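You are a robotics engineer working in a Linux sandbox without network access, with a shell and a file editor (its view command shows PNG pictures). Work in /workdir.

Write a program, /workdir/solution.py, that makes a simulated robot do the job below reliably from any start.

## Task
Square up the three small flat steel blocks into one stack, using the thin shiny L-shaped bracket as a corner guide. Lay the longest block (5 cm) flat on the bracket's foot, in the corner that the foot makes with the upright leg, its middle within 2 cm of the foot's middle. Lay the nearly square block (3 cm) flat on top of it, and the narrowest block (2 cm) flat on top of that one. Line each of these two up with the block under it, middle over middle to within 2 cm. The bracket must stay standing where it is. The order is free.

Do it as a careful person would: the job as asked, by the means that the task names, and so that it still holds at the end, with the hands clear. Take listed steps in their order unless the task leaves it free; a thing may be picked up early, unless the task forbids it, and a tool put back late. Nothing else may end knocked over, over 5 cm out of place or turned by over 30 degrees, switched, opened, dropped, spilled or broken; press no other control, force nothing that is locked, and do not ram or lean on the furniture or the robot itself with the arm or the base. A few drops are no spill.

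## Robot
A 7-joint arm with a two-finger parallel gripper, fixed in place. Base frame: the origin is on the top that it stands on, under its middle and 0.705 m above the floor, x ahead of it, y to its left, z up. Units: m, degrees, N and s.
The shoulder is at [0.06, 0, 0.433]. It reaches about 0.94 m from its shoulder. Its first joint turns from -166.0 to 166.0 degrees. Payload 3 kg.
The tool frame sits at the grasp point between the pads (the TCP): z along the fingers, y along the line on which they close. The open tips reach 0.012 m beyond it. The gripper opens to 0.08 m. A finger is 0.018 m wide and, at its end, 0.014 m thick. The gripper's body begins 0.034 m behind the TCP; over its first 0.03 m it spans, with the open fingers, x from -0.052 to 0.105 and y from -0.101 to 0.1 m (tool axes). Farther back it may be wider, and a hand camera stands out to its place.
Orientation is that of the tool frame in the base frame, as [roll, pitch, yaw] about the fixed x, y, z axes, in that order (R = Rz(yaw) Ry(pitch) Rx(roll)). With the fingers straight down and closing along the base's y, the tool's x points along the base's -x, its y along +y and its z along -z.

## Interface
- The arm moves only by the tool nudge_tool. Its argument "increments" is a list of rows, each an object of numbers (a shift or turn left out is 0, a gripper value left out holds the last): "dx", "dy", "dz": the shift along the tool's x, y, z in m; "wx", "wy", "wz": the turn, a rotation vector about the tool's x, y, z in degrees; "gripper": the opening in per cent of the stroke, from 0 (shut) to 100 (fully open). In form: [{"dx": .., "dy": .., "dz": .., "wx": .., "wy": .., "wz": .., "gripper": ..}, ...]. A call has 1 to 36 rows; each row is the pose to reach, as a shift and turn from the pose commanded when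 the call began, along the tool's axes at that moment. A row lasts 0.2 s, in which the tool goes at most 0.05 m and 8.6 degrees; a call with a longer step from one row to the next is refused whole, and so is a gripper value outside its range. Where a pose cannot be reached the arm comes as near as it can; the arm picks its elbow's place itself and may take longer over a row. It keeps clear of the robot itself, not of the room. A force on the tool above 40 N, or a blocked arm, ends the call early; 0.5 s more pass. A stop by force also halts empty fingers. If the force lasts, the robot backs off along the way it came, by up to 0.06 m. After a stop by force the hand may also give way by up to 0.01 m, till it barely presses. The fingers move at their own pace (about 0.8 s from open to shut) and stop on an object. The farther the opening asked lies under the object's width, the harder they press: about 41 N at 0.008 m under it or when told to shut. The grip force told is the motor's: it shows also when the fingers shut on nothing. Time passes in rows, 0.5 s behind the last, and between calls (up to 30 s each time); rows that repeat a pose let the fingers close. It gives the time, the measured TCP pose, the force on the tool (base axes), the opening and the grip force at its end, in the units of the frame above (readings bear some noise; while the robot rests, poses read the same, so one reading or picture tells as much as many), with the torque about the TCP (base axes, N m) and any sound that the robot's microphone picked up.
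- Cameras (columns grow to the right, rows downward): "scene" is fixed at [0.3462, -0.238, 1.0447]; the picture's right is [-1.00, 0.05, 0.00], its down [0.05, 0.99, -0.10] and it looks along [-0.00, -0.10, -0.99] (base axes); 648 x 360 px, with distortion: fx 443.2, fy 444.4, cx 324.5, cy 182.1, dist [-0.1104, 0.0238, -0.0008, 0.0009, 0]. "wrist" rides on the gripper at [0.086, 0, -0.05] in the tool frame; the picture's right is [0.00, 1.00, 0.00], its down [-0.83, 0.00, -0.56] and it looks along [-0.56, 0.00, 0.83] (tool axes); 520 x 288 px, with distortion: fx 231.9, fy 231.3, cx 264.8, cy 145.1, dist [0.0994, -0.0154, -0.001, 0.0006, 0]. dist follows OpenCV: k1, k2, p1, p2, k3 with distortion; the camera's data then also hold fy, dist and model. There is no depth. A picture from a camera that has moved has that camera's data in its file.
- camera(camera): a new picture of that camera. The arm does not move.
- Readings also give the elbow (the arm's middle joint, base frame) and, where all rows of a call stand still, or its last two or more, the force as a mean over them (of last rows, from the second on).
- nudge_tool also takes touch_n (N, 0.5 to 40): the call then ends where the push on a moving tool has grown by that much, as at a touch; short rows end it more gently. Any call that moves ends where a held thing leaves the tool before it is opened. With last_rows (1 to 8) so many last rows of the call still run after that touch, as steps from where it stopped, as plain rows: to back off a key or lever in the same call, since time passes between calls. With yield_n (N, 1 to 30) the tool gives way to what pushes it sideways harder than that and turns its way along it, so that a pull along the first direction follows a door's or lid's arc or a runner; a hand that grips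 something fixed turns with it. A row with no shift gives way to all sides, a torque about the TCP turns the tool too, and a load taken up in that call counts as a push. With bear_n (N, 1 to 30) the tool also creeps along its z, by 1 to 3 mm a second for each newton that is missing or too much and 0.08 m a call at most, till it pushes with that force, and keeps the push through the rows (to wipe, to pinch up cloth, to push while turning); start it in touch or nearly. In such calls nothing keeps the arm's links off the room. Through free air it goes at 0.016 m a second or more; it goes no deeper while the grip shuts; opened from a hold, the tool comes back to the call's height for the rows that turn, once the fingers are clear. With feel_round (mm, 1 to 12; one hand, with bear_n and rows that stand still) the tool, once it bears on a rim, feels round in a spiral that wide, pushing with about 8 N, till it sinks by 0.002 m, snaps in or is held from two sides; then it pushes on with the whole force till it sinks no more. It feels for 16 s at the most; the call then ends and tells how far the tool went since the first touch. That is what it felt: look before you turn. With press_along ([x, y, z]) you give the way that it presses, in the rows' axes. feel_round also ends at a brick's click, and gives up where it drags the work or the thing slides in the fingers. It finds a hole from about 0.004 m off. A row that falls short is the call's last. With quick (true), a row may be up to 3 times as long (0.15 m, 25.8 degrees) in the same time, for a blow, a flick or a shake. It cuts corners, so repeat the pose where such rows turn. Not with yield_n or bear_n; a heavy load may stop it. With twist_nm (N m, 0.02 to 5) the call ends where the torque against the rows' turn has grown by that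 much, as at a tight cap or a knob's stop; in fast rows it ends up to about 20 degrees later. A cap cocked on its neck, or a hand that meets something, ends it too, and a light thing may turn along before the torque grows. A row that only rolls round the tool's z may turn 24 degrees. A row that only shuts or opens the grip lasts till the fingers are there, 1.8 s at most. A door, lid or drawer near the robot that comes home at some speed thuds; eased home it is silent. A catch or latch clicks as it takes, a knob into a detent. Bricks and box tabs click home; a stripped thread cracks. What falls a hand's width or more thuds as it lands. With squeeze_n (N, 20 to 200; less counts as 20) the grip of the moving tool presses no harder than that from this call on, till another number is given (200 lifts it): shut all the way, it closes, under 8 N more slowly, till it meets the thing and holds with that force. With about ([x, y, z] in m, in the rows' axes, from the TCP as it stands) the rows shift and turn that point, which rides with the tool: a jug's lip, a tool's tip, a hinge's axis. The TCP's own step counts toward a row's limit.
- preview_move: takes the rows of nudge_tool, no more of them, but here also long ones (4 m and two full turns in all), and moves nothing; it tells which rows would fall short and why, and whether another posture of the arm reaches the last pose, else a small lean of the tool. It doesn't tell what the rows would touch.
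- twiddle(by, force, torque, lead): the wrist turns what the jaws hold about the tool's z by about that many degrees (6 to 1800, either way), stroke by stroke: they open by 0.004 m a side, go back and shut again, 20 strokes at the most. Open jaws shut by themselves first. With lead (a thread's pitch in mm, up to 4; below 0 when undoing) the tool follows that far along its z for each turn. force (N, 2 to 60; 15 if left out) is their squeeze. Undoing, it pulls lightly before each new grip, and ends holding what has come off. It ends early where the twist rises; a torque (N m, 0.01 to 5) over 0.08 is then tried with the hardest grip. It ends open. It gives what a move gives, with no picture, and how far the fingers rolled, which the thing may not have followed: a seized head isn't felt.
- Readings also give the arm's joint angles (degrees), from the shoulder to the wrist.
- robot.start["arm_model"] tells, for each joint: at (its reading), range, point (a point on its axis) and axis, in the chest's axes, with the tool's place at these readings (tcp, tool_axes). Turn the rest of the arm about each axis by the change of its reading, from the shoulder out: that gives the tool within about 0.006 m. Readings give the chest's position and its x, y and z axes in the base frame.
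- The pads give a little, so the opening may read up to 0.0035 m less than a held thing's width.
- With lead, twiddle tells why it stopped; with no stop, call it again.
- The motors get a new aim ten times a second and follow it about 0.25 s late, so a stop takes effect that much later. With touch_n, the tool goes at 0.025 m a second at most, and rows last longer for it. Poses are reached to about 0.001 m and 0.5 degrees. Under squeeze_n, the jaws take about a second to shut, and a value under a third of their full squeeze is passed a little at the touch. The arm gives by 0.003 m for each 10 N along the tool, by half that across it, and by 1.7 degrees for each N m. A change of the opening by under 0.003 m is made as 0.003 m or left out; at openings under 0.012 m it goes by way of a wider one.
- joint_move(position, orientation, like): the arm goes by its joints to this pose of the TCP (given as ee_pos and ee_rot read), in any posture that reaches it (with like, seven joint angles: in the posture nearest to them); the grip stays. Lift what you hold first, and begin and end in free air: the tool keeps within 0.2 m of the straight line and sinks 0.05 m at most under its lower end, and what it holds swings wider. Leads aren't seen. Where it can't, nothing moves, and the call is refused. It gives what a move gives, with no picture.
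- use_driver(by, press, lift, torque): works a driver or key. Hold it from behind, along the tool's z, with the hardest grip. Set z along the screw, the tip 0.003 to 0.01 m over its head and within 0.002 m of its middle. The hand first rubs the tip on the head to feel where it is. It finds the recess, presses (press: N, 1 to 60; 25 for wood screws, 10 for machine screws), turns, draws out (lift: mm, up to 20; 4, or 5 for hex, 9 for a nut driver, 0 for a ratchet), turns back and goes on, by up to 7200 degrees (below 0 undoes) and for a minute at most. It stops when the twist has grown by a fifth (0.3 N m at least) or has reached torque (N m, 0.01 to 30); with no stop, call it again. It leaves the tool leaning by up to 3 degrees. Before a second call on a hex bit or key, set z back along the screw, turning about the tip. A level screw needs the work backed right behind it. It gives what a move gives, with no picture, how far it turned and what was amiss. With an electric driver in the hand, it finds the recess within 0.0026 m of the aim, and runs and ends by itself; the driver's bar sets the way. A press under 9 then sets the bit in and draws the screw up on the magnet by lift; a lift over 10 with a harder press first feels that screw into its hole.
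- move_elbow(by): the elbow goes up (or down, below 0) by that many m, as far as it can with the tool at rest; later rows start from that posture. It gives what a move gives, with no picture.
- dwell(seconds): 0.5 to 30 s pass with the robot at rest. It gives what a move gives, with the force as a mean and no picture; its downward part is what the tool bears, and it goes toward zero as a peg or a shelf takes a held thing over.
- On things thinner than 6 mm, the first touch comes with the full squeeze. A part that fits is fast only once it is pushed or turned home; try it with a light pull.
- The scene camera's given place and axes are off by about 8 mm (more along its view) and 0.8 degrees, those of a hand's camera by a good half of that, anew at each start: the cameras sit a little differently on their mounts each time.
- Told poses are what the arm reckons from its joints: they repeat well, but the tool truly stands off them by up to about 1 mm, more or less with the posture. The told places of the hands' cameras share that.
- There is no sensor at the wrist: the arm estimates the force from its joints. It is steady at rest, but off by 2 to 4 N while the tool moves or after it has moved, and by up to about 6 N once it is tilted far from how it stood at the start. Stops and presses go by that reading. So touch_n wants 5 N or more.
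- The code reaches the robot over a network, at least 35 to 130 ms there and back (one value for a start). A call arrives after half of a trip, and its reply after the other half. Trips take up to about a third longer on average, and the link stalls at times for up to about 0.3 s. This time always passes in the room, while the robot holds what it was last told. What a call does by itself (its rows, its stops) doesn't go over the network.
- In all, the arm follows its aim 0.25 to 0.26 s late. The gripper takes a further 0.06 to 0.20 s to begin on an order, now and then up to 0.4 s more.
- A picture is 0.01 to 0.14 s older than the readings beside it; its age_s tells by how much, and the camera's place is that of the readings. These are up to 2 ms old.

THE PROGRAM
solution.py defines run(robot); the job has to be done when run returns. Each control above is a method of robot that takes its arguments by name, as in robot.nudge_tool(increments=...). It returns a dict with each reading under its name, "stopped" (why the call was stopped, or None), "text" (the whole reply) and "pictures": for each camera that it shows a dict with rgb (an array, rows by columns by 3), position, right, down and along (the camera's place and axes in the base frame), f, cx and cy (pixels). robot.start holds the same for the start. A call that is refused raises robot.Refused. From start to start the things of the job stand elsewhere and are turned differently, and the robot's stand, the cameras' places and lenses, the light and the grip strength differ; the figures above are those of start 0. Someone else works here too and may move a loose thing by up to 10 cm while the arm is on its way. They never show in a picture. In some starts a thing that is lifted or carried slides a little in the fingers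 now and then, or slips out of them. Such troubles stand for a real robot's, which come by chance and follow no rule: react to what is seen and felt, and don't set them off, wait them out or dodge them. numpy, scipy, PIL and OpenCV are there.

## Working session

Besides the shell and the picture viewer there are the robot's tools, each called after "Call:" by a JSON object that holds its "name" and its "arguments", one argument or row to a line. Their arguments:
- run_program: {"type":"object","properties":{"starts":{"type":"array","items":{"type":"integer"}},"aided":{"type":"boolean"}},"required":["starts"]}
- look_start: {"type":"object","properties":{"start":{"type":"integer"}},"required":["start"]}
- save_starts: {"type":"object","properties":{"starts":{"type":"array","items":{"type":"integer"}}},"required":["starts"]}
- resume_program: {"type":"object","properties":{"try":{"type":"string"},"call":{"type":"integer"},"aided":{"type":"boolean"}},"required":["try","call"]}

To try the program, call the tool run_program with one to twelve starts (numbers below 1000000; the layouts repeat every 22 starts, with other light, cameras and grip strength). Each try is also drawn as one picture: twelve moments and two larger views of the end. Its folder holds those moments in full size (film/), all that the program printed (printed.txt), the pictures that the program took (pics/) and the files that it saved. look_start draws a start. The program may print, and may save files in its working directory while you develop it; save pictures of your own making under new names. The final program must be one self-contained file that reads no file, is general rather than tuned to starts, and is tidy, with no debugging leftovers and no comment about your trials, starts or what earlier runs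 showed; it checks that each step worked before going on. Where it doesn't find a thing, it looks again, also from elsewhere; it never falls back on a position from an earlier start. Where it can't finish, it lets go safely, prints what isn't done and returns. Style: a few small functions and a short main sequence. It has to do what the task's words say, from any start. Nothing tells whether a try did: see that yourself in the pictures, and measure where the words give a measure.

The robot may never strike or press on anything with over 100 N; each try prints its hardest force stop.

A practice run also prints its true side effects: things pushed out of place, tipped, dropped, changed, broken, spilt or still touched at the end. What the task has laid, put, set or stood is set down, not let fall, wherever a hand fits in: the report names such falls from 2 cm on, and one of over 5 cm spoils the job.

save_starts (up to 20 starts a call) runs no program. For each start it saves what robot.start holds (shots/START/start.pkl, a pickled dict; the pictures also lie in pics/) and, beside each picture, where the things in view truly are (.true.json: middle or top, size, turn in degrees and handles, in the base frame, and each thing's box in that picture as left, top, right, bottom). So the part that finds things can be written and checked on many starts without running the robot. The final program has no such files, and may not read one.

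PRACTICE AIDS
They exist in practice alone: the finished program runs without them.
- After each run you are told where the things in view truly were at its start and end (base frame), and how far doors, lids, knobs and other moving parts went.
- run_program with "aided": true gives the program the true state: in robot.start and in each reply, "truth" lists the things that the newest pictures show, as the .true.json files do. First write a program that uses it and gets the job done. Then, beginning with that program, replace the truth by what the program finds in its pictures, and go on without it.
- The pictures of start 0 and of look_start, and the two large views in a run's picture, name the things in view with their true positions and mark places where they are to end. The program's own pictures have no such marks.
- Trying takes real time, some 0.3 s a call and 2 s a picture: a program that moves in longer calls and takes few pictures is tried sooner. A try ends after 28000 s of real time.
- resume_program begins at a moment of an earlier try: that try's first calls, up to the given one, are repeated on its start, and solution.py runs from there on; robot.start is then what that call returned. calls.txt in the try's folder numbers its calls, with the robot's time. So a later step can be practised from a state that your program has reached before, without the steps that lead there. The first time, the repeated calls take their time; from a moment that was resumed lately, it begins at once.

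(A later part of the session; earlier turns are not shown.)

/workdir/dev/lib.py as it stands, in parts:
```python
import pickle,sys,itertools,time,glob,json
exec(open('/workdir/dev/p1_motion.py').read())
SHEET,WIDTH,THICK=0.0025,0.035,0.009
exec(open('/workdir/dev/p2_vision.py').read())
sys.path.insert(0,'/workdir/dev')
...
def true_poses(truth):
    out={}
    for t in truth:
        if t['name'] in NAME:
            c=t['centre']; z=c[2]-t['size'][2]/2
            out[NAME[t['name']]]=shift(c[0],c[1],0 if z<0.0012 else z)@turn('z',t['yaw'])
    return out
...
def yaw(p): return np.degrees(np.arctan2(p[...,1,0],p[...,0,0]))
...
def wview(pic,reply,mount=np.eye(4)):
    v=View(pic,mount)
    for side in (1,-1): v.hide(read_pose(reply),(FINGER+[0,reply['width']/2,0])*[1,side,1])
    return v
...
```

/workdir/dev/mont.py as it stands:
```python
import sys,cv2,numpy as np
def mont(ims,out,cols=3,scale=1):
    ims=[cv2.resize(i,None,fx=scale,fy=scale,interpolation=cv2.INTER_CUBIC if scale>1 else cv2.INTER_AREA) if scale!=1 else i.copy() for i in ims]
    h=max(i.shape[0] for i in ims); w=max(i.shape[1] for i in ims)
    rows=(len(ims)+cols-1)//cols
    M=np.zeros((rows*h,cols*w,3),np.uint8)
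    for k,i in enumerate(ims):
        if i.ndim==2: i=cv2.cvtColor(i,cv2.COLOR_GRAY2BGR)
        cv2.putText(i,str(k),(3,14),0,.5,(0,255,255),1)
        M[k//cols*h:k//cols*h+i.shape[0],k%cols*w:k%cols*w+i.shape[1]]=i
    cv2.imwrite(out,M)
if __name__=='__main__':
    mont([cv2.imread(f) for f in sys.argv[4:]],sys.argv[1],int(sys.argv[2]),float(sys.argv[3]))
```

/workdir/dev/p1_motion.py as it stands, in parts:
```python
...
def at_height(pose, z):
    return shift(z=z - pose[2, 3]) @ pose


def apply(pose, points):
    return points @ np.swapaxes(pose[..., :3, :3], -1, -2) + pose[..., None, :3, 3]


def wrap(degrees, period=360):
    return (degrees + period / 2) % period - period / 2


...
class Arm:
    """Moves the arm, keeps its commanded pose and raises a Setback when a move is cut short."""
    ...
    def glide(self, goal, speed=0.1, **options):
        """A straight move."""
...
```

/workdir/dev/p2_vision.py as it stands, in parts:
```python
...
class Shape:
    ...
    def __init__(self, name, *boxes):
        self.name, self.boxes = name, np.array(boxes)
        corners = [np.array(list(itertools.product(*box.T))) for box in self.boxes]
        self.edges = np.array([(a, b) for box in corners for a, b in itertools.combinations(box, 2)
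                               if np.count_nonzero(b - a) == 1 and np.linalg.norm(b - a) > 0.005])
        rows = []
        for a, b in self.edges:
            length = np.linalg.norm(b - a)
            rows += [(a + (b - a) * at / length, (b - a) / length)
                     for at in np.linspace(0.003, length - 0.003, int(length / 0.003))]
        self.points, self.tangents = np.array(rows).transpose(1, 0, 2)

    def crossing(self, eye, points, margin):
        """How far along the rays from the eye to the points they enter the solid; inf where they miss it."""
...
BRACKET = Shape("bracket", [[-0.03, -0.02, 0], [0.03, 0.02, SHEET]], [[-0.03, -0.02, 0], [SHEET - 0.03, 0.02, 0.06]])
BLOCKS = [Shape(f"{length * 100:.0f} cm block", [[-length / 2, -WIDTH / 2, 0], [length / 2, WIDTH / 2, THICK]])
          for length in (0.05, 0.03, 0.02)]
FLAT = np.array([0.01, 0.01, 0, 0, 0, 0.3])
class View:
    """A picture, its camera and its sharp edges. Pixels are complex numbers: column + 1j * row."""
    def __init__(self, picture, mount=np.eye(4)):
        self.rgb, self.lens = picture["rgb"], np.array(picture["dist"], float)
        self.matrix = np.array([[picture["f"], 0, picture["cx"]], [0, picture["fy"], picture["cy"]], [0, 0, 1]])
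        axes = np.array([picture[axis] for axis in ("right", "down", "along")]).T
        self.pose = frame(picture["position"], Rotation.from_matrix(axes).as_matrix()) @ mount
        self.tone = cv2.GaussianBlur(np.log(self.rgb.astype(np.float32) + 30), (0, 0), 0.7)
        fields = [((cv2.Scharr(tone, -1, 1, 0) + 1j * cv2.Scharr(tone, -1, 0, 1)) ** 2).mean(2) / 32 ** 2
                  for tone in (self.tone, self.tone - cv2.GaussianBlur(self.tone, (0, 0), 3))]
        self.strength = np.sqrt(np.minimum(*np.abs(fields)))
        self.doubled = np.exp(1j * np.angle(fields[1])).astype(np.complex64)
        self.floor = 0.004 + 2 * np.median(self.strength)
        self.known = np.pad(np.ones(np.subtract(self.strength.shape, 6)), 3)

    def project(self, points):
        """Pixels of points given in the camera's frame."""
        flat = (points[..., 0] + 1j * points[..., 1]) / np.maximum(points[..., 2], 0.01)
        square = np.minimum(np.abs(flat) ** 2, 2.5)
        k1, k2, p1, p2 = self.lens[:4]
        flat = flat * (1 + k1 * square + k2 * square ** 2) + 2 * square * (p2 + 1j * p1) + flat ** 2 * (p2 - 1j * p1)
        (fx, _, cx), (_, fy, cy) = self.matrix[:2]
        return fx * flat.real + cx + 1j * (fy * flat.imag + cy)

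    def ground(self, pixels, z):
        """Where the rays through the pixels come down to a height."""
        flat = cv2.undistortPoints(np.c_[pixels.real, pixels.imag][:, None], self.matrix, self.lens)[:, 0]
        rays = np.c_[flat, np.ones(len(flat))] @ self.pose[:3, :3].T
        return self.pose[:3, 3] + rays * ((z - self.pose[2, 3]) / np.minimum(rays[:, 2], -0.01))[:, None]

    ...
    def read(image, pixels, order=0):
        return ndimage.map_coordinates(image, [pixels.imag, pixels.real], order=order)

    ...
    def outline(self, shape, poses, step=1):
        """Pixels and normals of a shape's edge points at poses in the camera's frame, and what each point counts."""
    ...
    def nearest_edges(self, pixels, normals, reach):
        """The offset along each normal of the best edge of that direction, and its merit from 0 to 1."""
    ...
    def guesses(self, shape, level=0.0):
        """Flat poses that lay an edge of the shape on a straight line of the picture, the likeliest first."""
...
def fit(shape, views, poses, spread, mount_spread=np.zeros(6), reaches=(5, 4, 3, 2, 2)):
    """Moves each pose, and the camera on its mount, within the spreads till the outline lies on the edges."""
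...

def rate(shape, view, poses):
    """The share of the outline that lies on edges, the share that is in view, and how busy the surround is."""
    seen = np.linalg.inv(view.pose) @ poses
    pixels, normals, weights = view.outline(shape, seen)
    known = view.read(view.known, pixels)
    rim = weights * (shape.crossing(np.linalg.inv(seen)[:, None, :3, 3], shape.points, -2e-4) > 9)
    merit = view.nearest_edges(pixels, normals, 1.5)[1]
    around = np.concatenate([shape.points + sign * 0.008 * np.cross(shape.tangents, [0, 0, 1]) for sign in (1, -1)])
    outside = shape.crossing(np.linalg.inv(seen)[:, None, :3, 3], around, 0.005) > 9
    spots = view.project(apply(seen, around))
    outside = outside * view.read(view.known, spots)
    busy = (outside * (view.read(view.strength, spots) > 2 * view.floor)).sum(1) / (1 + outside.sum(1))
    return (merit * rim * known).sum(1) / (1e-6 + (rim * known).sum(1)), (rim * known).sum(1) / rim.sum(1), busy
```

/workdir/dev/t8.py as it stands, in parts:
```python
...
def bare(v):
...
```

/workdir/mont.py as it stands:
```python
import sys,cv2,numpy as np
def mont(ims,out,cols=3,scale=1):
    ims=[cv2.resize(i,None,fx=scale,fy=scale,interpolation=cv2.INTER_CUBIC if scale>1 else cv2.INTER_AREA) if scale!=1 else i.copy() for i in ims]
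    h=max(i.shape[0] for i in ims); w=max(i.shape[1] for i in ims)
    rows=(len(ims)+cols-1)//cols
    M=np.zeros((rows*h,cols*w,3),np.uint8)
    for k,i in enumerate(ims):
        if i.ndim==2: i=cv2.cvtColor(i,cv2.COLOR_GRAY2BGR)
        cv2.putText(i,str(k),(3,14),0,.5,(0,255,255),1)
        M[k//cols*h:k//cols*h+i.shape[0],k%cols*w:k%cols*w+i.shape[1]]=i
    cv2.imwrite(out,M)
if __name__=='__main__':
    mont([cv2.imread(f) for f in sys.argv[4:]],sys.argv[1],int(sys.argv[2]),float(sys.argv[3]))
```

View /workdir/pics/v.png

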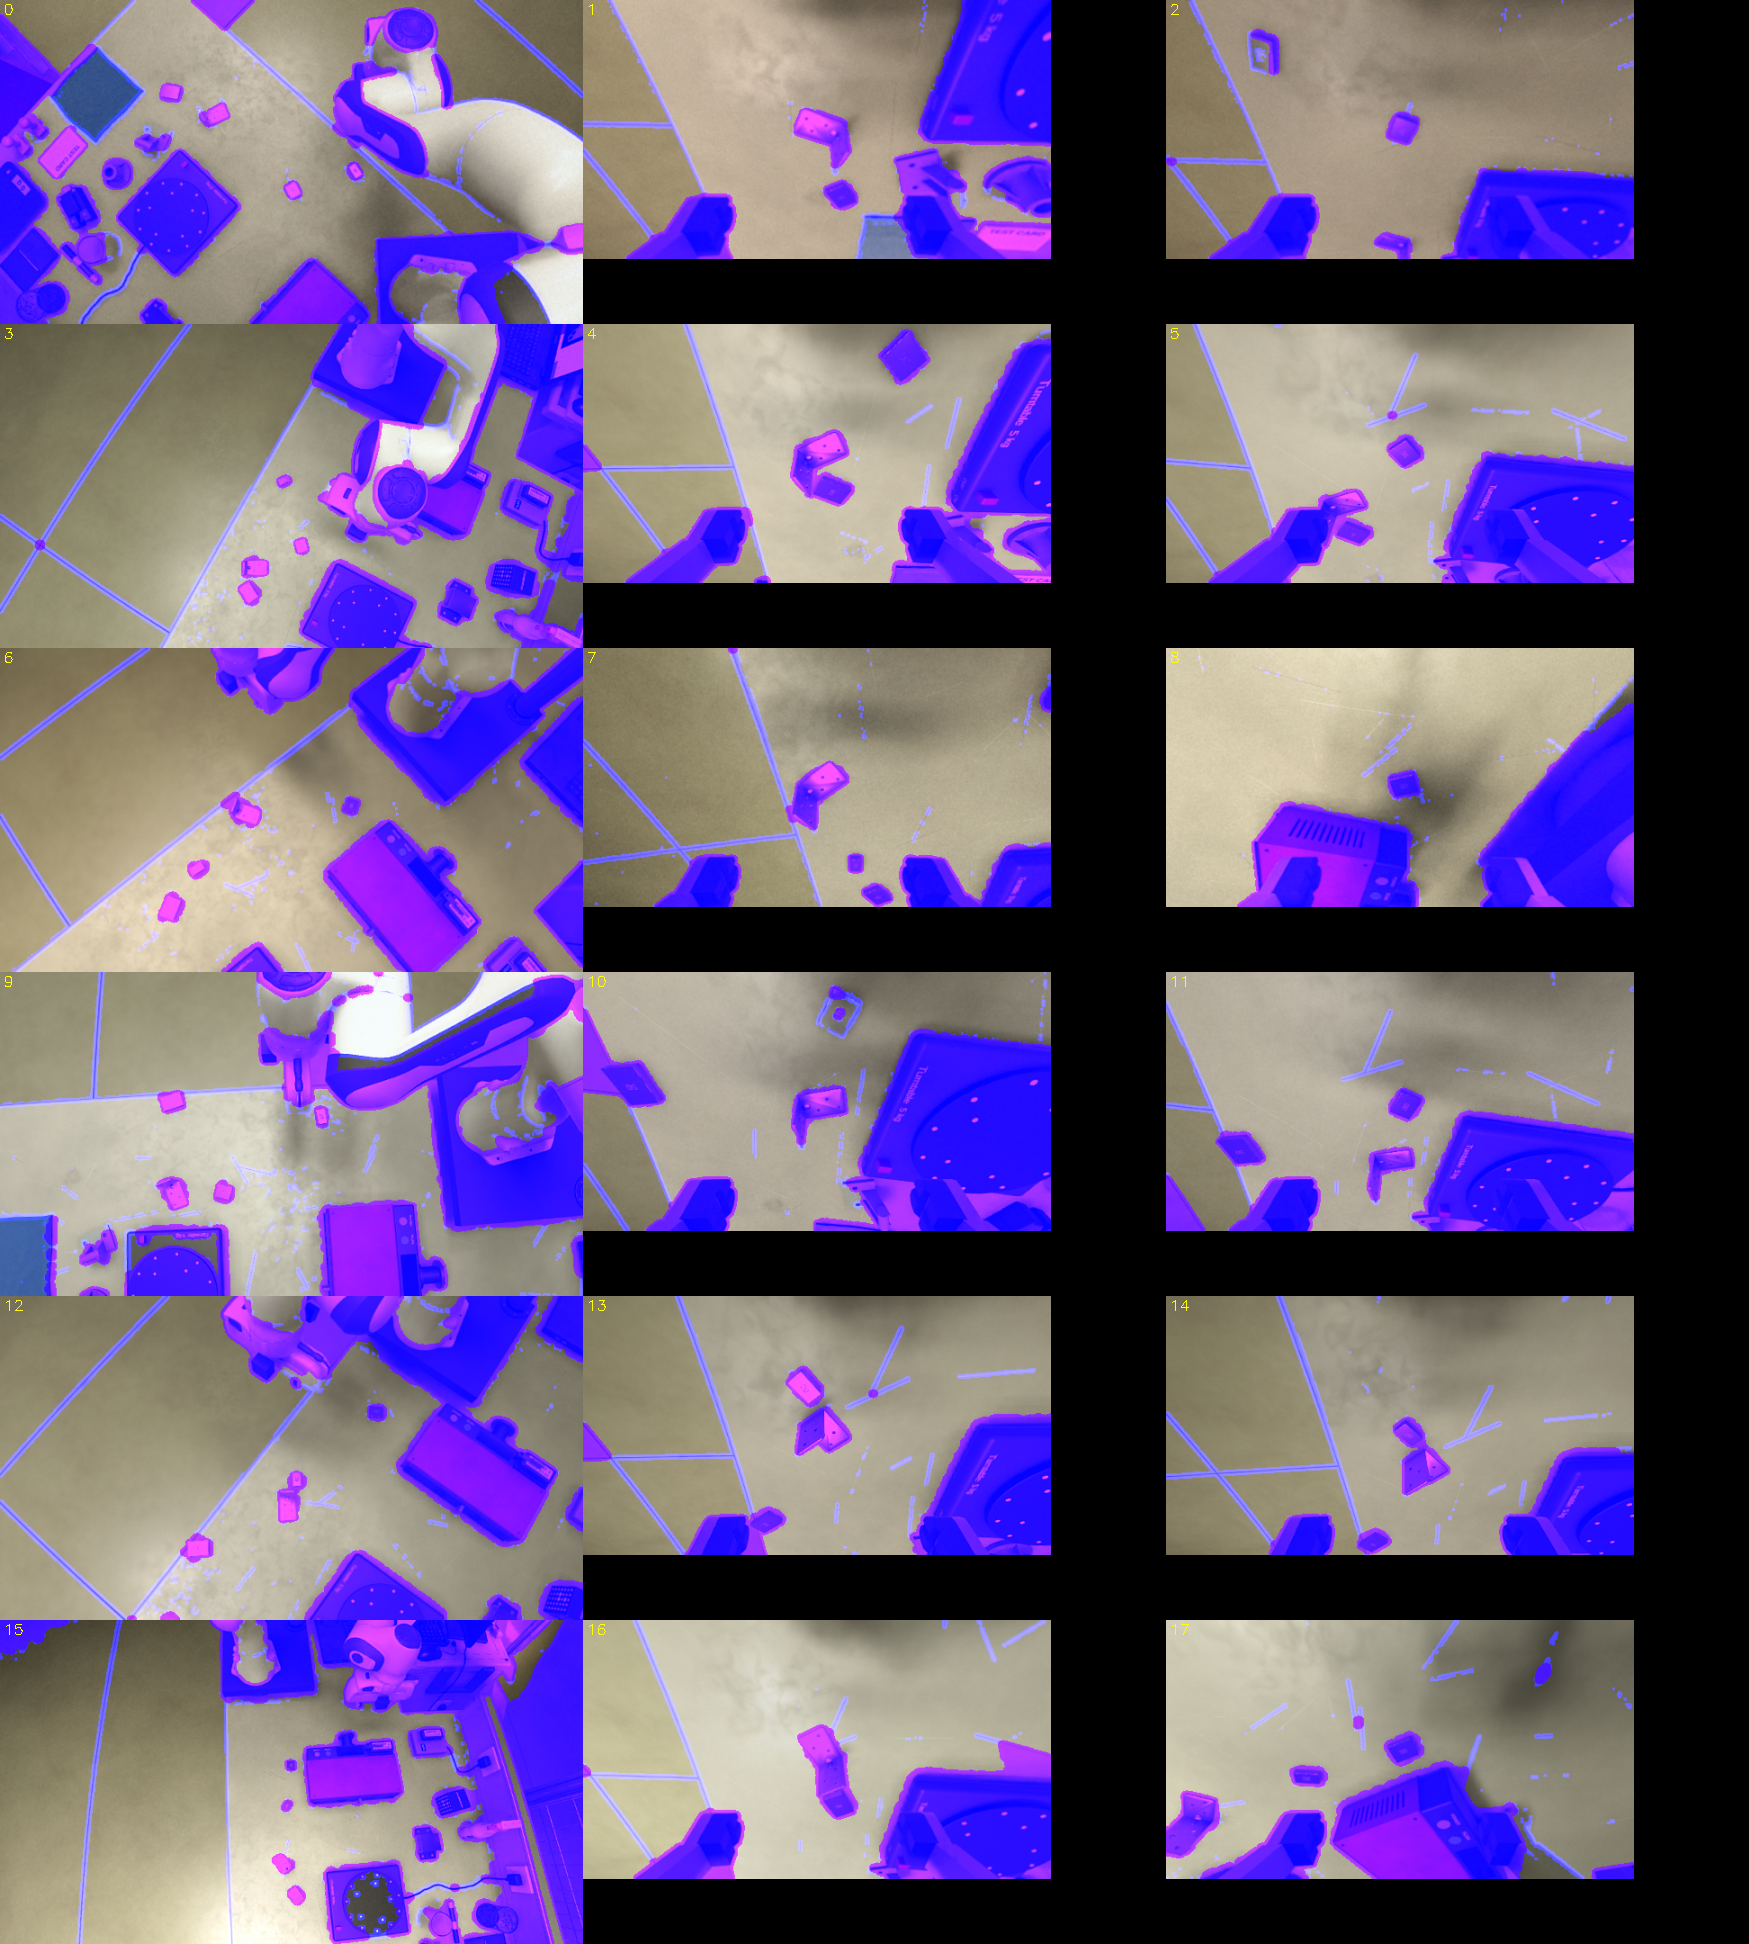

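```bash
cd /workdir/dev; python3 - <<'E'
s=open('p2_vision.py').read()
s=s.replace('''        self.known = np.pad(np.ones(np.subtract(self.strength.shape, 6)), 3)
''','''        self.known = np.pad(np.ones(np.subtract(self.strength.shape, 6)), 3)
        self.bare = self.bare_surface()

    def bare_surface(self):
        """The wide, plain and light parts of the picture: table and floor."""
        smooth = cv2.GaussianBlur(self.rgb, (0, 0), 1.5) + 5.0
        light, red = smooth.sum(2) / np.percentile(smooth.sum(2), 75), np.log(smooth[..., 0] / smooth[..., 1])
        plain = (light > 0.4) & (red < np.median(red[light > 0.8]) + 0.2)
        labels, _ = ndimage.label(plain & ~ndimage.binary_dilation(self.strength > 1.5 * self.floor, np.ones((3, 3))))
        wide = np.uint8((np.bincount(labels.ravel()) > 1500)[labels] & (labels > 0))
        return cv2.morphologyEx(wide, cv2.MORPH_CLOSE, cv2.getStructuringElement(cv2.MORPH_ELLIPSE, (9, 9)))
''')
i=s.index('def rate(')
s=s[:i]+'''def rate(shape, view, poses):
    """The share of the outline that lies on edges, the share that is in view, and its length in pixels."""
    seen = np.linalg.inv(view.pose) @ poses
    pixels, normals, weights = view.outline(shape, seen)
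    rim = weights * (shape.crossing(np.linalg.inv(seen)[:, None, :3, 3], shape.points, -2e-4) > 9)
    shown = rim * view.read(view.known, pixels)
    merit = view.nearest_edges(pixels, normals, 1.5)[1]
    return (merit * shown).sum(1) / (1e-6 + shown.sum(1)), shown.sum(1) / rim.sum(1), shown.sum(1)


def silhouette(view, shape, pose, grow=0):
    mask = np.zeros(view.known.shape, np.uint8)
    for box in shape.corners:
        pixels = view.project(apply(np.linalg.inv(view.pose) @ pose, box))
        cv2.fillConvexPoly(mask, cv2.convexHull(np.int32(np.c_[pixels.real, pixels.imag].round())), 1)
    return cv2.dilate(mask, np.ones((2 * grow + 1,) * 2)) > 0
'''
s=s.replace("corners = [np.array(list(itertools.product(*box.T))) for box in self.boxes]","self.corners = [np.array(list(itertools.product(*box.T))) for box in self.boxes]").replace("for box in corners for","for box in self.corners for")
open('p2_vision.py','w').write(s)
E
cat > t9.py <<'E'
from lib import *
tot=[]
for s in range(40):
    st=pickle.load(open(f'/workdir/shots/{s}/start.pkl','rb'))
    tp=true_poses(json.load(open(f'/workdir/shots/{s}/pics/000_scene.true.json'))['things'])
    v=View(st['pictures']['scene'])
    lab,n=ndimage.label(v.bare==0)
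    C=[]
    light=v.tone.mean(2)
    for i,sl in enumerate(ndimage.find_objects(lab)):
        m=lab==i+1; r,c=np.nonzero(m); P=v.ground(c+1j*r,.005)[:,:2]
        size=np.sqrt(12*np.linalg.eigvalsh(np.cov(P.T))) if len(P)>3 else [0,0]
        cen=P.mean(0); rad=np.hypot(cen[0]-.06,cen[1])
        if size[0]<.015 or size[1]>.17 or not .17<rad<.9: continue
        ring=ndimage.binary_dilation(m,iterations=int(.06/np.sqrt(size[0]*size[1]/len(P))))&~m
        d=[np.linalg.norm(p[:2,3]-cen) for p in tp.values()]
        C.append((min(d)<.05,cen,size,v.bare[ring].mean(),np.percentile(light[m],70)-np.median(light[ring&(v.bare>0)]),np.percentile(v.strength[m],80)))
    miss=[sh.name for sh,p in tp.items() if not any(np.linalg.norm(c[1]-p[:2,3])<.06 for c in C)]
    print(s,len(tp),'true',sum(c[0] for c in C),'false',sum(not c[0] for c in C),'miss',miss)
    tot+=[(c[0],*c[2],*c[3:]) for c in C]
tot=np.array(tot)
for t in (1,0): print(t,(tot[:,0]==t).sum()); print(np.percentile(tot[tot[:,0]==t,1:],[0,5,25,50,75,95,100],axis=0)*[100,100,1,1,10])
E
python3 t9.py
```

```text
0 4 true 4 false 11 miss []
1 4 true 4 false 5 miss []
2 4 true 4 false 6 miss []
3 4 true 4 false 4 miss []
4 4 true 4 false 6 miss []
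5 4 true 4 false 7 miss []
6 4 true 3 false 2 miss ['3 cm block']
7 4 true 4 false 9 miss []
8 4 true 4 false 4 miss []
9 4 true 3 false 5 miss []
10 4 true 4 false 5 miss []
11 4 true 4 false 11 miss []
12 4 true 4 false 6 miss []
13 4 true 4 false 2 miss []
14 4 true 3 false 8 miss []
15 4 true 3 false 4 miss ['3 cm block']
16 4 true 4 false 6 miss []
17 4 true 4 false 4 miss []
18 4 true 3 false 5 miss []
19 4 true 4 false 6 miss []
20 4 true 4 false 11 miss []
21 4 true 4 false 10 miss []
22 4 true 4 false 7 miss []
23 4 true 3 false 2 miss []
24 4 true 3 false 5 miss ['bracket']
25 4 true 4 false 7 miss []
26 4 true 4 false 9 miss []
27 4 true 4 false 5 miss []
28 4 true 4 false 7 miss []
29 4 true 4 false 5 miss []
30 4 true 5 false 5 miss []
31 4 true 4 false 7 miss []
32 4 true 4 false 1 miss []
33 4 true 4 false 11 miss []
34 4 true 4 false 3 miss []
35 4 true 3 false 7 miss ['3 cm block']
36 4 true 4 false 3 miss []
37 4 true 4 false 2 miss []
38 4 true 4 false 2 miss []
39 4 true 4 false 4 miss []
1 153
[[ 1.54  1.69  0.6  -0.2   0.25]
 [ 3.12  4.2   0.85 -0.11  0.35]
 [ 3.82  4.71  0.95 -0.    0.49]
 [ 4.65  5.71  1.    0.17  0.63]
 [ 5.31  7.15  1.    0.22  0.77]
 [ 5.86  8.94  1.    0.36  1.09]
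 [ 7.5  16.51  1.    0.48  1.34]]
0 229
[[ 1.51  1.71  0.53 -0.48  0.19]
 [ 1.6   1.94  0.71 -0.32  0.32]
 [ 1.94  2.74  0.87 -0.13  0.62]
 [ 2.57  5.01  0.94 -0.06  0.88]
 [ 5.19 10.99  0.99  0.    1.33]
 [10.66 15.89  1.    0.34  2.43]
 [13.69 16.71  1.    0.57  4.03]]
```

```bash
cd /workdir/dev; cat >> p2_vision.py <<'E'


Sighting = namedtuple("Sighting", "shape pose support shown evidence bare")


def distinct(poses, count):
    kept = []
    for pose in poses:
        if len(kept) < count and all(np.abs((pose - other)[:2] / [0.2, 0.2, 1, 0.004]).max() > 1 for other in kept):
            kept.append(pose)
    return np.array(kept)


def sightings(view, shapes, slack=0.0, count=25):
    """The things that the picture shows on the table; where outlines overlap, the best founded one counts."""
    rivals = []
    for shape in shapes:
        poses, _ = fit(shape, [view], distinct(view.guesses(shape)[:20 * count], count), FLAT + [0, 0, slack, 0, 0, 0])
        for pose, support, shown, length in zip(poses, *rate(shape, view, poses)):
            if support > 0.6 and shown > 0.5:
                ring = silhouette(view, shape, pose, 12) & ~silhouette(view, shape, pose, 5) & (view.known > 0)
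                rivals.append(Sighting(shape, pose, support, shown, (support - 0.55) * length, view.bare[ring].mean()))
    found, taken = [], np.zeros(view.known.shape, bool)
    for rival in sorted(rivals, key=lambda rival: -rival.evidence * rival.bare):
        mask = silhouette(view, rival.shape, rival.pose)
        if rival.bare > 0.5 and taken[mask].mean() < 0.4:
            found.append(rival)
            taken |= mask
    return found
E
sed -i 's/^import pickle,sys/from collections import namedtuple\nimport pickle,sys/' lib.py
cat > t10.py <<'E'
from lib import *
tot=[]
for s in range(40):
    st=pickle.load(open(f'/workdir/shots/{s}/start.pkl','rb'))
    tp=true_poses(json.load(open(f'/workdir/shots/{s}/pics/000_scene.true.json'))['things'])
    t0=time.time()
    v=View(st['pictures']['scene'])
    S=[x for x in sightings(v,[BRACKET]+BLOCKS,count=100) if .17<np.hypot(x.pose[0,3]-.06,x.pose[1,3])<.9]
    S.sort(key=lambda x:-x.support*x.bare)
    txt=''
    for x in S:
        d=min(np.linalg.norm((p-x.pose)[:2,3]) for p in tp.values())
        txt+=('T' if d<.05 else 'f')+'%.2f '%(x.support*x.bare)
    miss=[sh.name for sh,p in tp.items() if not any(np.linalg.norm((x.pose-p)[:2,3])<.06 for x in S)]
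    print(s,'%.1fs'%(time.time()-t0),txt,miss)
E
python3 t10.py
```

```text
0 2.1s T0.94 T0.88 T0.86 T0.85 f0.53 f0.43 f0.37 f0.37 f0.36  []
1 1.4s T0.95 T0.82 T0.80 T0.80 f0.57 f0.46 f0.43 f0.40 f0.38 f0.34 f0.32  []
2 1.2s T0.96 T0.96 T0.85 T0.70 f0.65 f0.44 f0.38 f0.33 f0.32  []
3 1.3s T1.00 T0.97 T0.97 T0.88 f0.39 f0.37 f0.36 f0.36  []
4 1.5s T0.87 T0.86 T0.81 T0.77 f0.44 f0.38  []
5 1.5s T0.93 T0.88 T0.86 T0.80 f0.52 f0.50 f0.39 f0.38 f0.38 f0.37 f0.34  []
6 1.3s T0.97 T0.88 T0.86 T0.76 f0.45 f0.42 f0.38 f0.37  []
7 2.0s T0.92 T0.91 T0.85 f0.54 f0.53 f0.47 f0.40 f0.39 f0.39 f0.37  ['2 cm block']
8 1.7s T0.89 T0.80 T0.80 T0.59 f0.41 f0.38 f0.38  []
9 1.2s T0.99 T0.76 f0.75 T0.73 T0.71 f0.41 f0.39 f0.33 f0.32 f0.31  []
10 1.9s T0.89 T0.89 T0.83 f0.77 T0.62 f0.57 f0.49 f0.43 f0.40 f0.39 f0.37 f0.34  []
11 1.4s T0.99 T0.84 T0.82 T0.61 f0.51 f0.46 f0.42 f0.42 f0.34  []
12 2.1s T0.88 T0.87 T0.85 T0.76 f0.64 f0.62 f0.53 f0.44 f0.42 f0.32 f0.32  []
13 1.8s T0.87 T0.86 T0.79 T0.76 f0.50 f0.46 f0.38 f0.34  []
14 1.6s T0.91 T0.75 T0.74 T0.63 f0.41 f0.39 f0.35 f0.32  []
15 1.3s T0.85 T0.81 T0.73 f0.64 T0.62 f0.51 f0.50 f0.37 f0.34  []
16 1.6s T0.93 T0.87 T0.82 T0.81 f0.50 f0.35 f0.33  []
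17 1.9s T0.95 T0.92 T0.85 T0.81 f0.53 f0.51 f0.41  []
18 1.9s T0.86 T0.74 T0.73 T0.65 f0.62 f0.61 f0.52 f0.48 f0.46  ['5 cm block']
19 1.6s T0.94 T0.91 T0.87 T0.86 f0.57 f0.44 f0.38 f0.36 f0.34  []
20 1.4s T0.95 T0.87 T0.85 f0.59 f0.54 T0.54 f0.47 f0.38 f0.38 f0.37  []
21 2.3s T0.91 T0.76 T0.72 T0.61 f0.55 f0.54 f0.49 f0.45 f0.44 f0.39 f0.39 f0.37 f0.35  []
22 1.6s T0.91 T0.87 T0.76 T0.66 f0.59 f0.49 f0.39 f0.38 f0.33  []
23 1.7s T0.94 T0.86 T0.81 T0.63 f0.50 f0.46 f0.36  []
24 1.4s T0.92 T0.91 T0.85 T0.62 f0.44 f0.39 f0.34  []
25 1.3s T0.94 T0.92 T0.90 T0.86 f0.42 f0.31  []
26 1.8s T0.89 T0.86 T0.84 T0.84 f0.60 f0.57 f0.43 f0.42 f0.42 f0.40 f0.39 f0.38 f0.38 f0.37 f0.36 f0.36 f0.32  []
27 1.2s T0.97 T0.91 T0.88 T0.83 f0.56 f0.52 f0.47 f0.39 f0.34  []
28 1.4s T0.93 T0.91 T0.90 T0.82 f0.64 f0.56 f0.53 T0.49 f0.45 f0.41 f0.36 f0.33  []
29 1.4s T0.99 T0.96 T0.84 T0.80 f0.40 f0.38  []
30 1.6s T0.85 T0.84 T0.84 T0.49 f0.46 f0.41 f0.35 f0.34 f0.32 f0.32  []
31 1.8s T0.91 T0.89 T0.76 T0.75 f0.46 f0.43 f0.42 f0.41 f0.40 f0.37 f0.31  []
32 1.5s T0.94 T0.92 T0.91 T0.87 f0.40 f0.36 f0.35  []
33 2.3s T0.97 T0.91 T0.80 T0.70 f0.59 f0.56 f0.45 f0.45 f0.45 f0.44 f0.44 f0.43 f0.40 f0.40 f0.39 f0.39 f0.37 f0.37 f0.34  []
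34 1.5s T0.93 T0.88 T0.82 f0.62 f0.61 f0.40 f0.39 f0.38 f0.37 f0.37 f0.35  ['3 cm block']
35 1.5s T0.93 T0.89 T0.85 T0.71  []
36 1.7s T0.88 T0.87 T0.71 T0.56 f0.46 f0.44 f0.42 f0.42  []
37 2.0s T0.88 T0.88 T0.78 T0.72 f0.56 f0.56 f0.42  []
38 1.2s T0.89 T0.87 T0.87 f0.57 f0.48 f0.36  ['3 cm block']
39 2.0s T0.95 T0.74 T0.71 T0.64 f0.52 f0.43  []
```

```bash
cd /workdir/dev; cat > t11.py <<'E'
from lib import *
mounts=pickle.load(open('mounts.pkl','rb'))
good=[]
for s in mounts:
    log=pickle.load(open(f'/workdir/runs/007_start{s}/log.pkl','rb'))
    for k,e in enumerate(log):
        raw=e['tag'].startswith('high')
        v=wview(e['pic'],e['reply'],np.eye(4) if raw else mounts[s]); tp=true_poses(e['truth'])
        S=sightings(v,[BRACKET]+BLOCKS,.004*raw)
        got=set()
        for x in S:
            sh=x.shape;q=x.pose
            ok=sh in tp and np.linalg.norm((tp[sh]-q)[:2,3])<(.02 if raw else .006) and abs(wrap(yaw(q)-yaw(tp[sh]),360 if sh is BRACKET else 180))<10
            if ok: got.add(sh); good.append(x[2:])
            elif x.support*x.bare>.55 and x.shown>.85: print('wrong',s,k,e['tag'],sh.name,np.array(x[2:]),[(o.name,round(wrap(yaw(q)-yaw(p)))) for o,p in tp.items() if np.linalg.norm((p-q)[:2,3])<.06],q[2,3].round(4))
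        for sh,p in tp.items():
            r=np.array(rate(sh,v,p[None]))[:,0]
            if sh not in got and r[1]>.95: print('missed',s,k,e['tag'],sh.name,r)
good=np.array(good); print(len(good),np.percentile(good[good[:,1]>.9],[0,2,10,50],axis=0))
E
python3 t11.py
cat > t12.py <<'E'
from lib import *
for r in ('006_start34','006_start11'):
    log=pickle.load(open(f'/workdir/runs/{r}/log.pkl','rb'))
    ims=[e['pictures']['wrist']['rgb'][30:,110:410,::-1] for e in log]
    mont(ims,f'/workdir/pics/v{r[-2:]}.png',7,1)
E
python3 t12.py
```

```text
wrong 2 10 hover 20 mm gauge block 5 cm block [ 0.82  1.   13.66  0.92] [('bracket', -178)] 0.0
missed 9 3 cal 2 cm block [ 0.49  1.   29.57]
missed 13 4 cal 5 cm block [ 0.7   1.   43.95]
245 [[ 0.72  0.95  6.08  0.64]
 [ 0.77  1.    8.9   0.75]
 [ 0.85  1.   11.67  0.85]
 [ 0.93  1.   18.95  0.98]]
```

View /workdir/pics/v34.png

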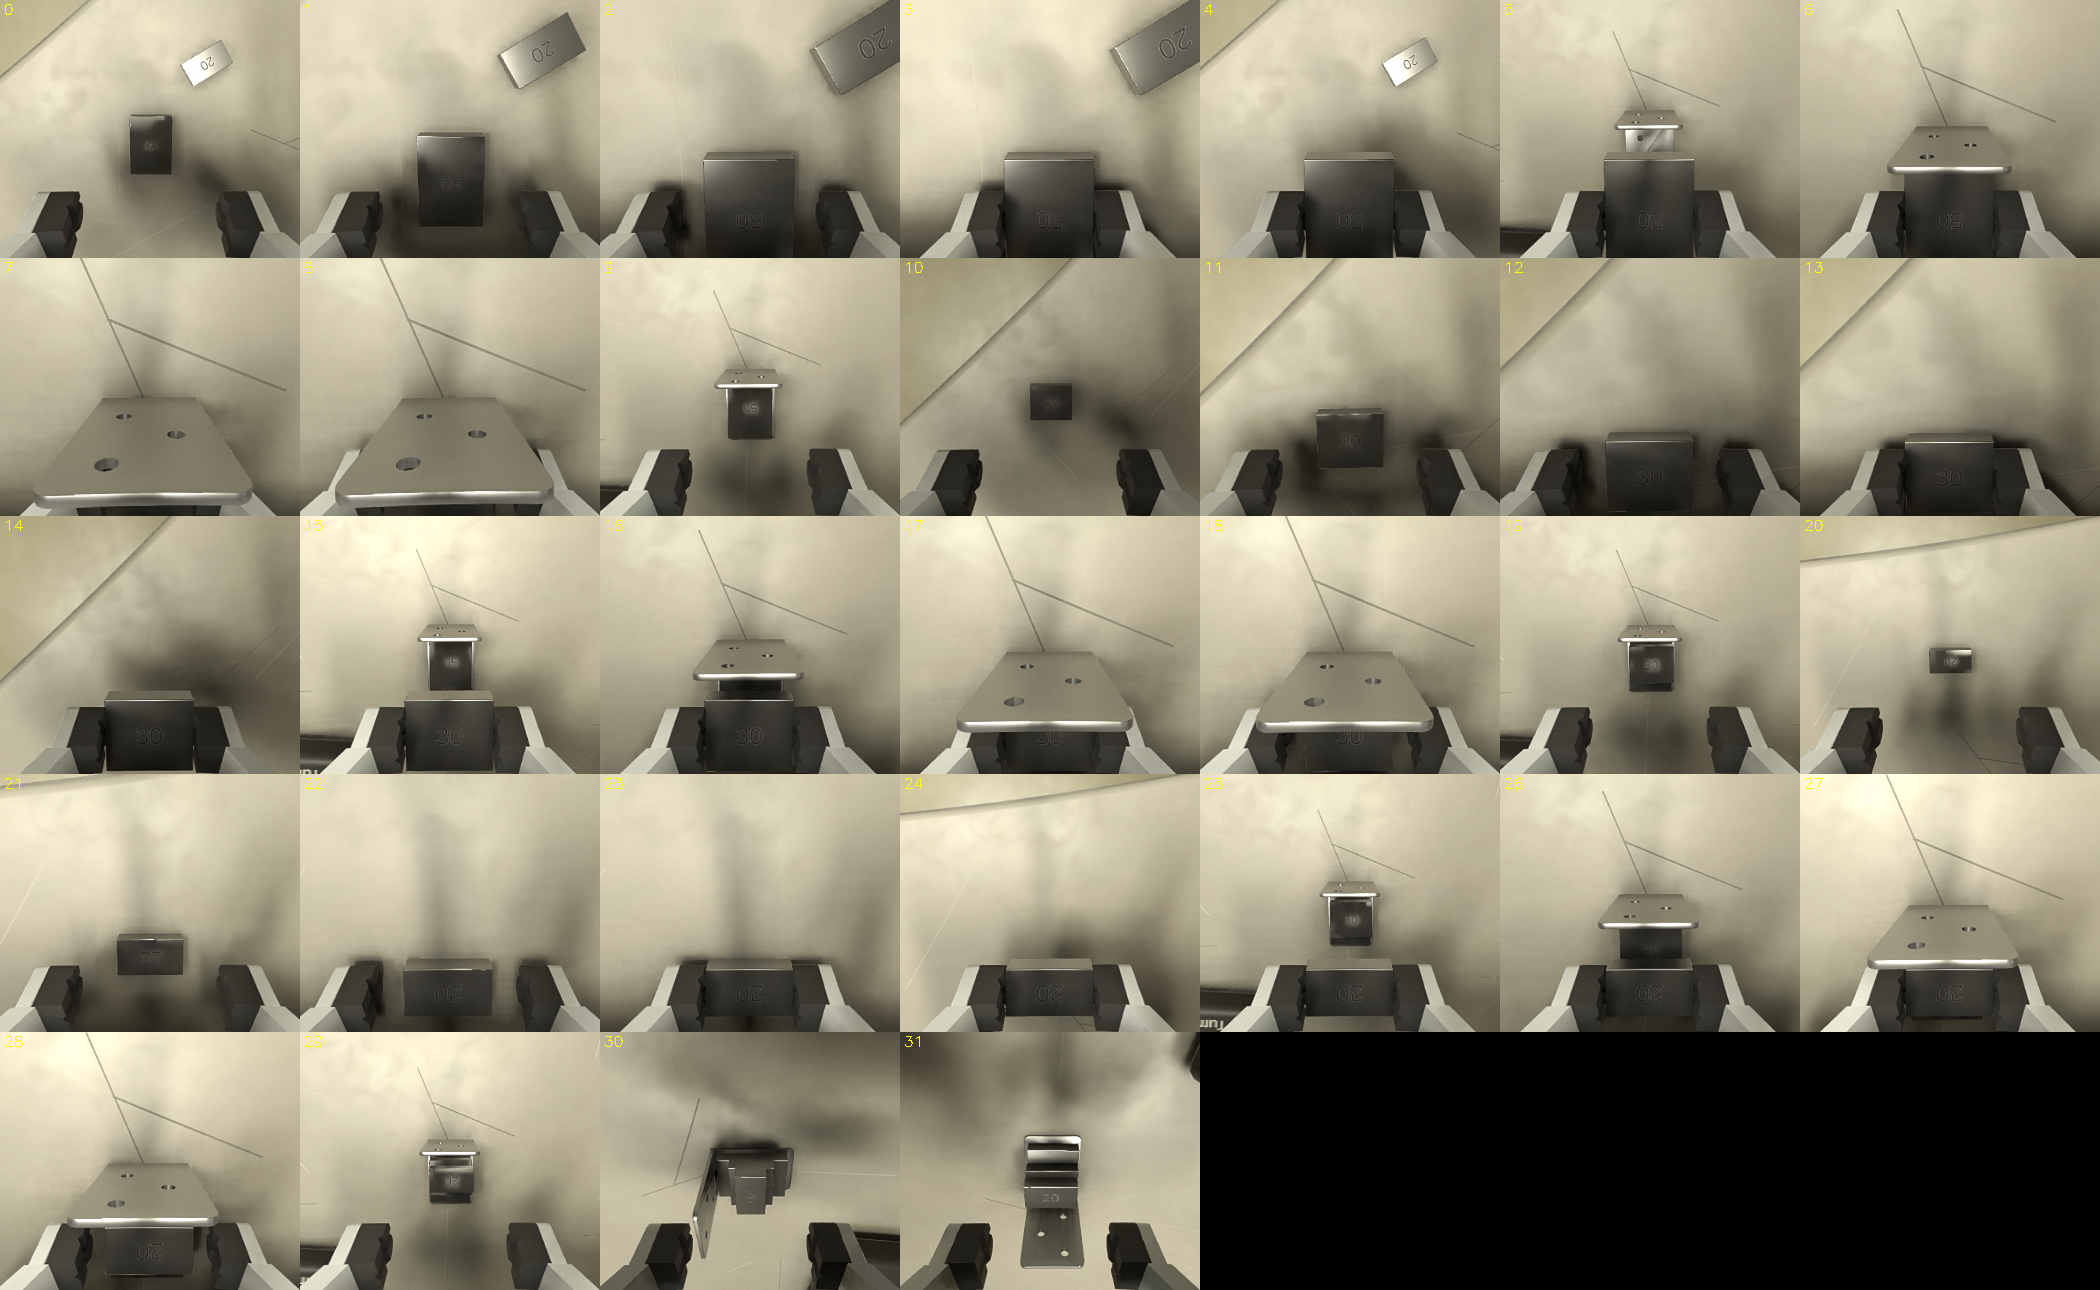

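View /workdir/pics/v11.png

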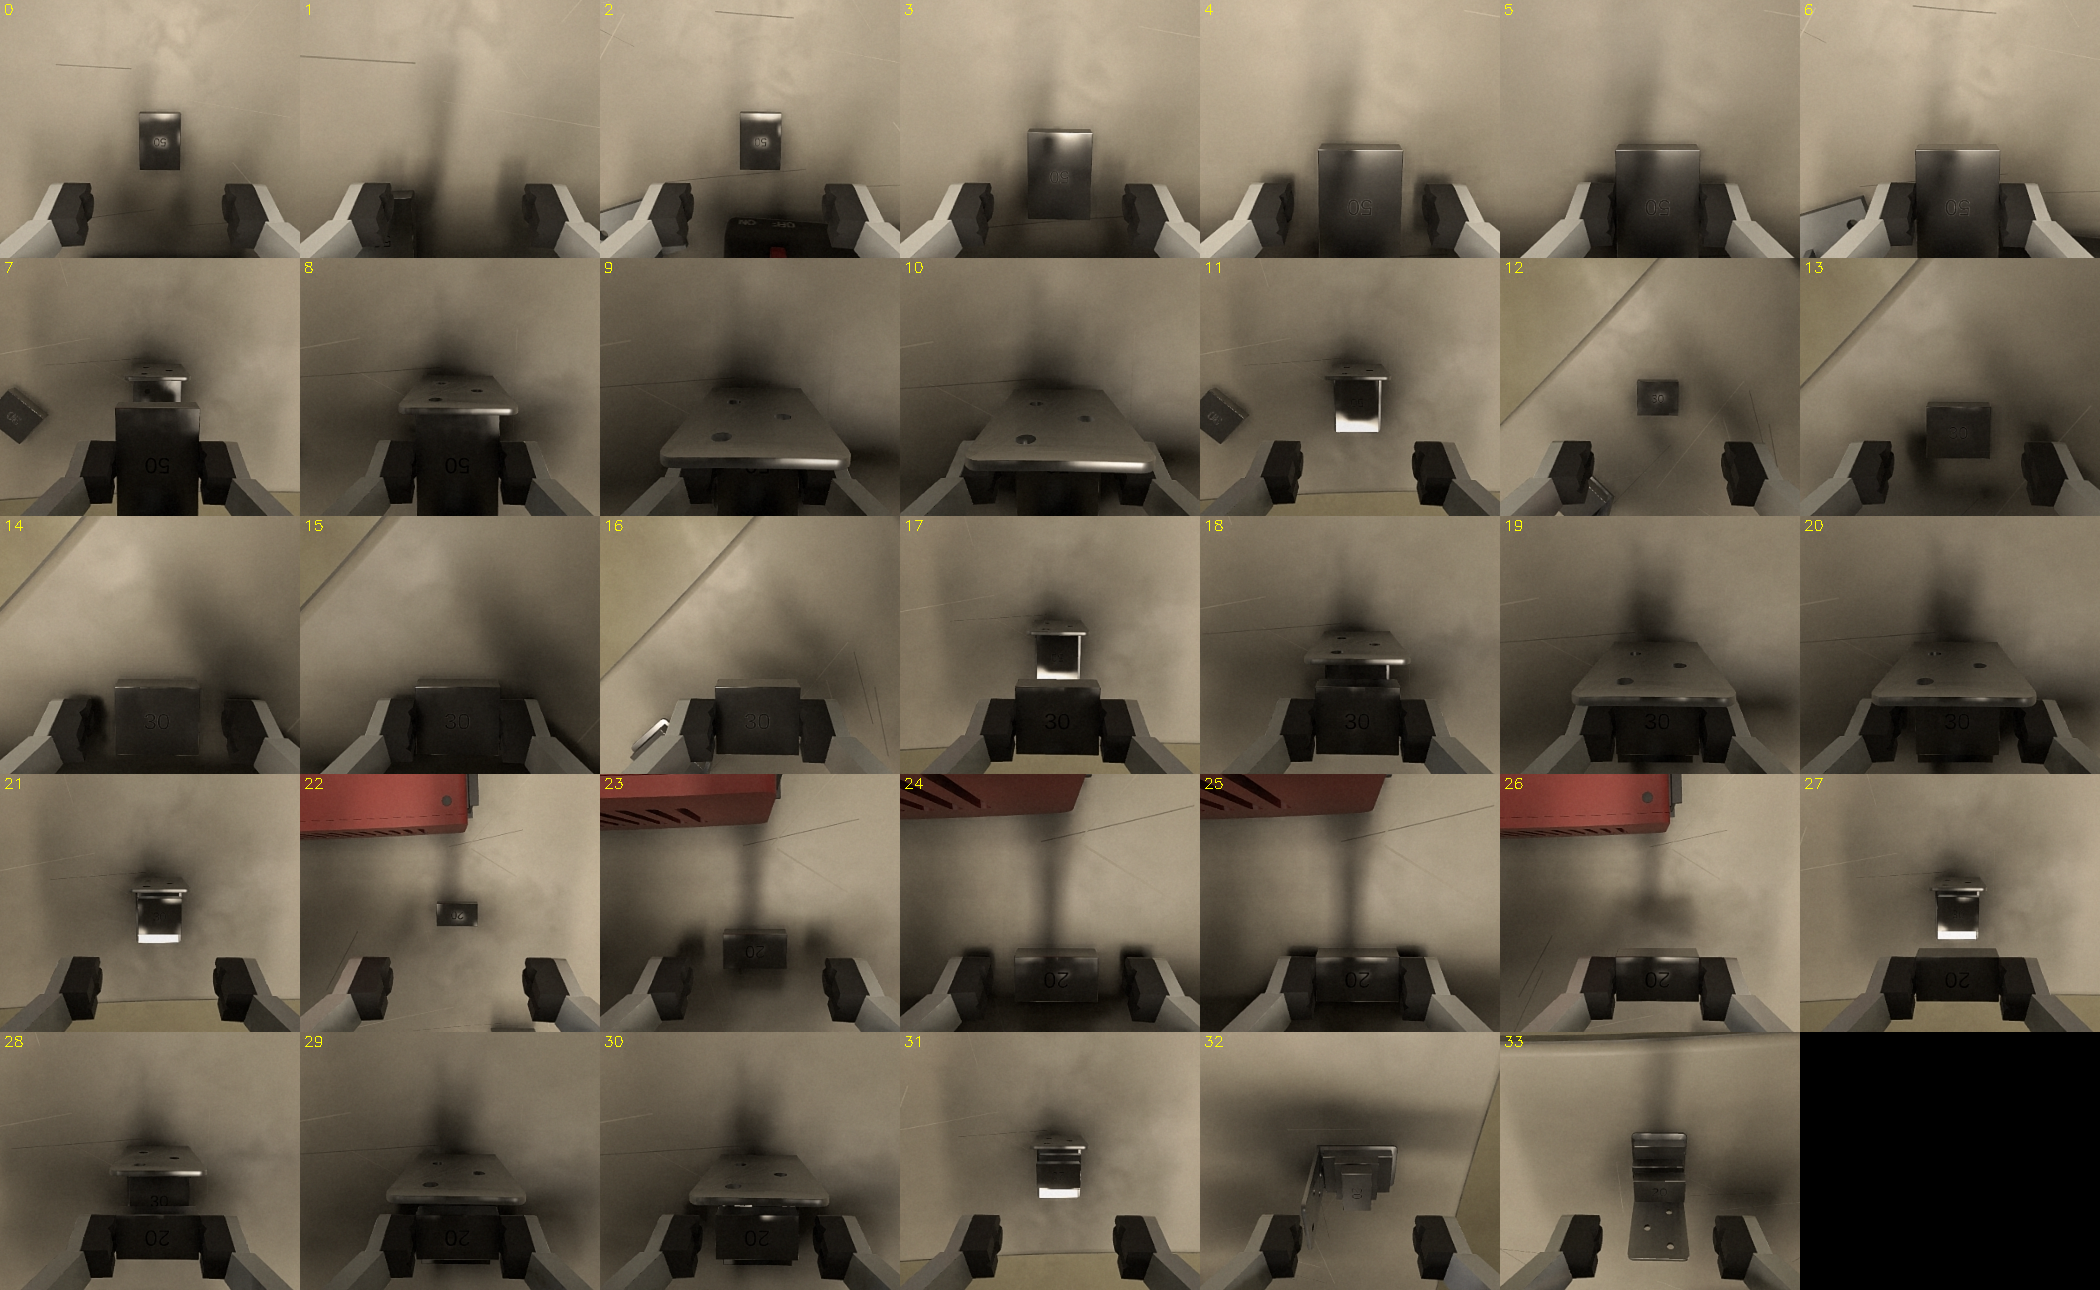

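```bash
cd /workdir; cat dev/p1_motion.py > solution.py; cat >> solution.py <<'E'

import pickle
def run(robot):
    A=Arm(robot); log=[]
    cam=robot.start['pictures']['scene']
    p=np.array(cam['position'])+0.5*np.array(cam['along'])
    out=np.array([p[0]-.06,p[1],0]); out/=np.linalg.norm(out); up=np.array([0,0,1.]); side=np.cross(up,out)
    A.glide(at_height(A.pose,0.4),0.2)
    for tag,z,y in (('xz',out,up),('xz2',out,-up),('yz',out,side),('yz2',out,-side),('xz3',side,up),('xz4',-side,up),('xy',up,side),('xy2',up,-side)):
        R=np.c_[np.cross(y,z),y,z]
        pos=p+z*0.07*(tag[:2]!='xy')
        try: r=robot.joint_move(position=pos.tolist(),orientation=Rotation.from_matrix(R).as_euler('xyz',degrees=True).tolist())
        except robot.Refused as e: print(tag,e); continue
        log.append((tag,{k:v for k,v in r.items()},robot.camera(camera='scene')['pictures']['scene']))
    pickle.dump(log,open('log.pkl','wb'))
E
```

```text
(no output)
```

Call:
{"name": "run_program", "arguments": {
  "starts": [0],
  "aided": true
}}

```text
start 0: the program ran to its end; ended at 27 s after 15 calls; force stops 0; side effects: none; picture: runs/008_start0/film.png
truly, at the start (base frame, m): 50 mm gauge block middle [0.68, -0.544, 0.005], turned 167.0 degrees; angle bracket middle [0.555, -0.475, 0.03], turned -156.0 degrees; 30 mm gauge block middle [0.352, -0.261, 0.005], turned -154.0 degrees; 20 mm gauge block middle [0.184, -0.307, 0.005], turned 30.0 degrees
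truly, at the end (base frame, m): 50 mm gauge block middle [0.68, -0.544, 0.005], turned 167.0 degrees; angle bracket middle [0.555, -0.475, 0.03], turned -156.0 degrees; 30 mm gauge block middle [0.352, -0.261, 0.005], turned -154.0 degrees; 20 mm gauge block middle [0.184, -0.307, 0.005], turned 30.0 degrees
<frozen runpy>:88: UserWarning: Gimbal lock detected. Setting third angle to zero since it is not possible to uniquely determine all angles.
xy it found no way there; nothing moved
xy2 it found no way there; nothing moved
```

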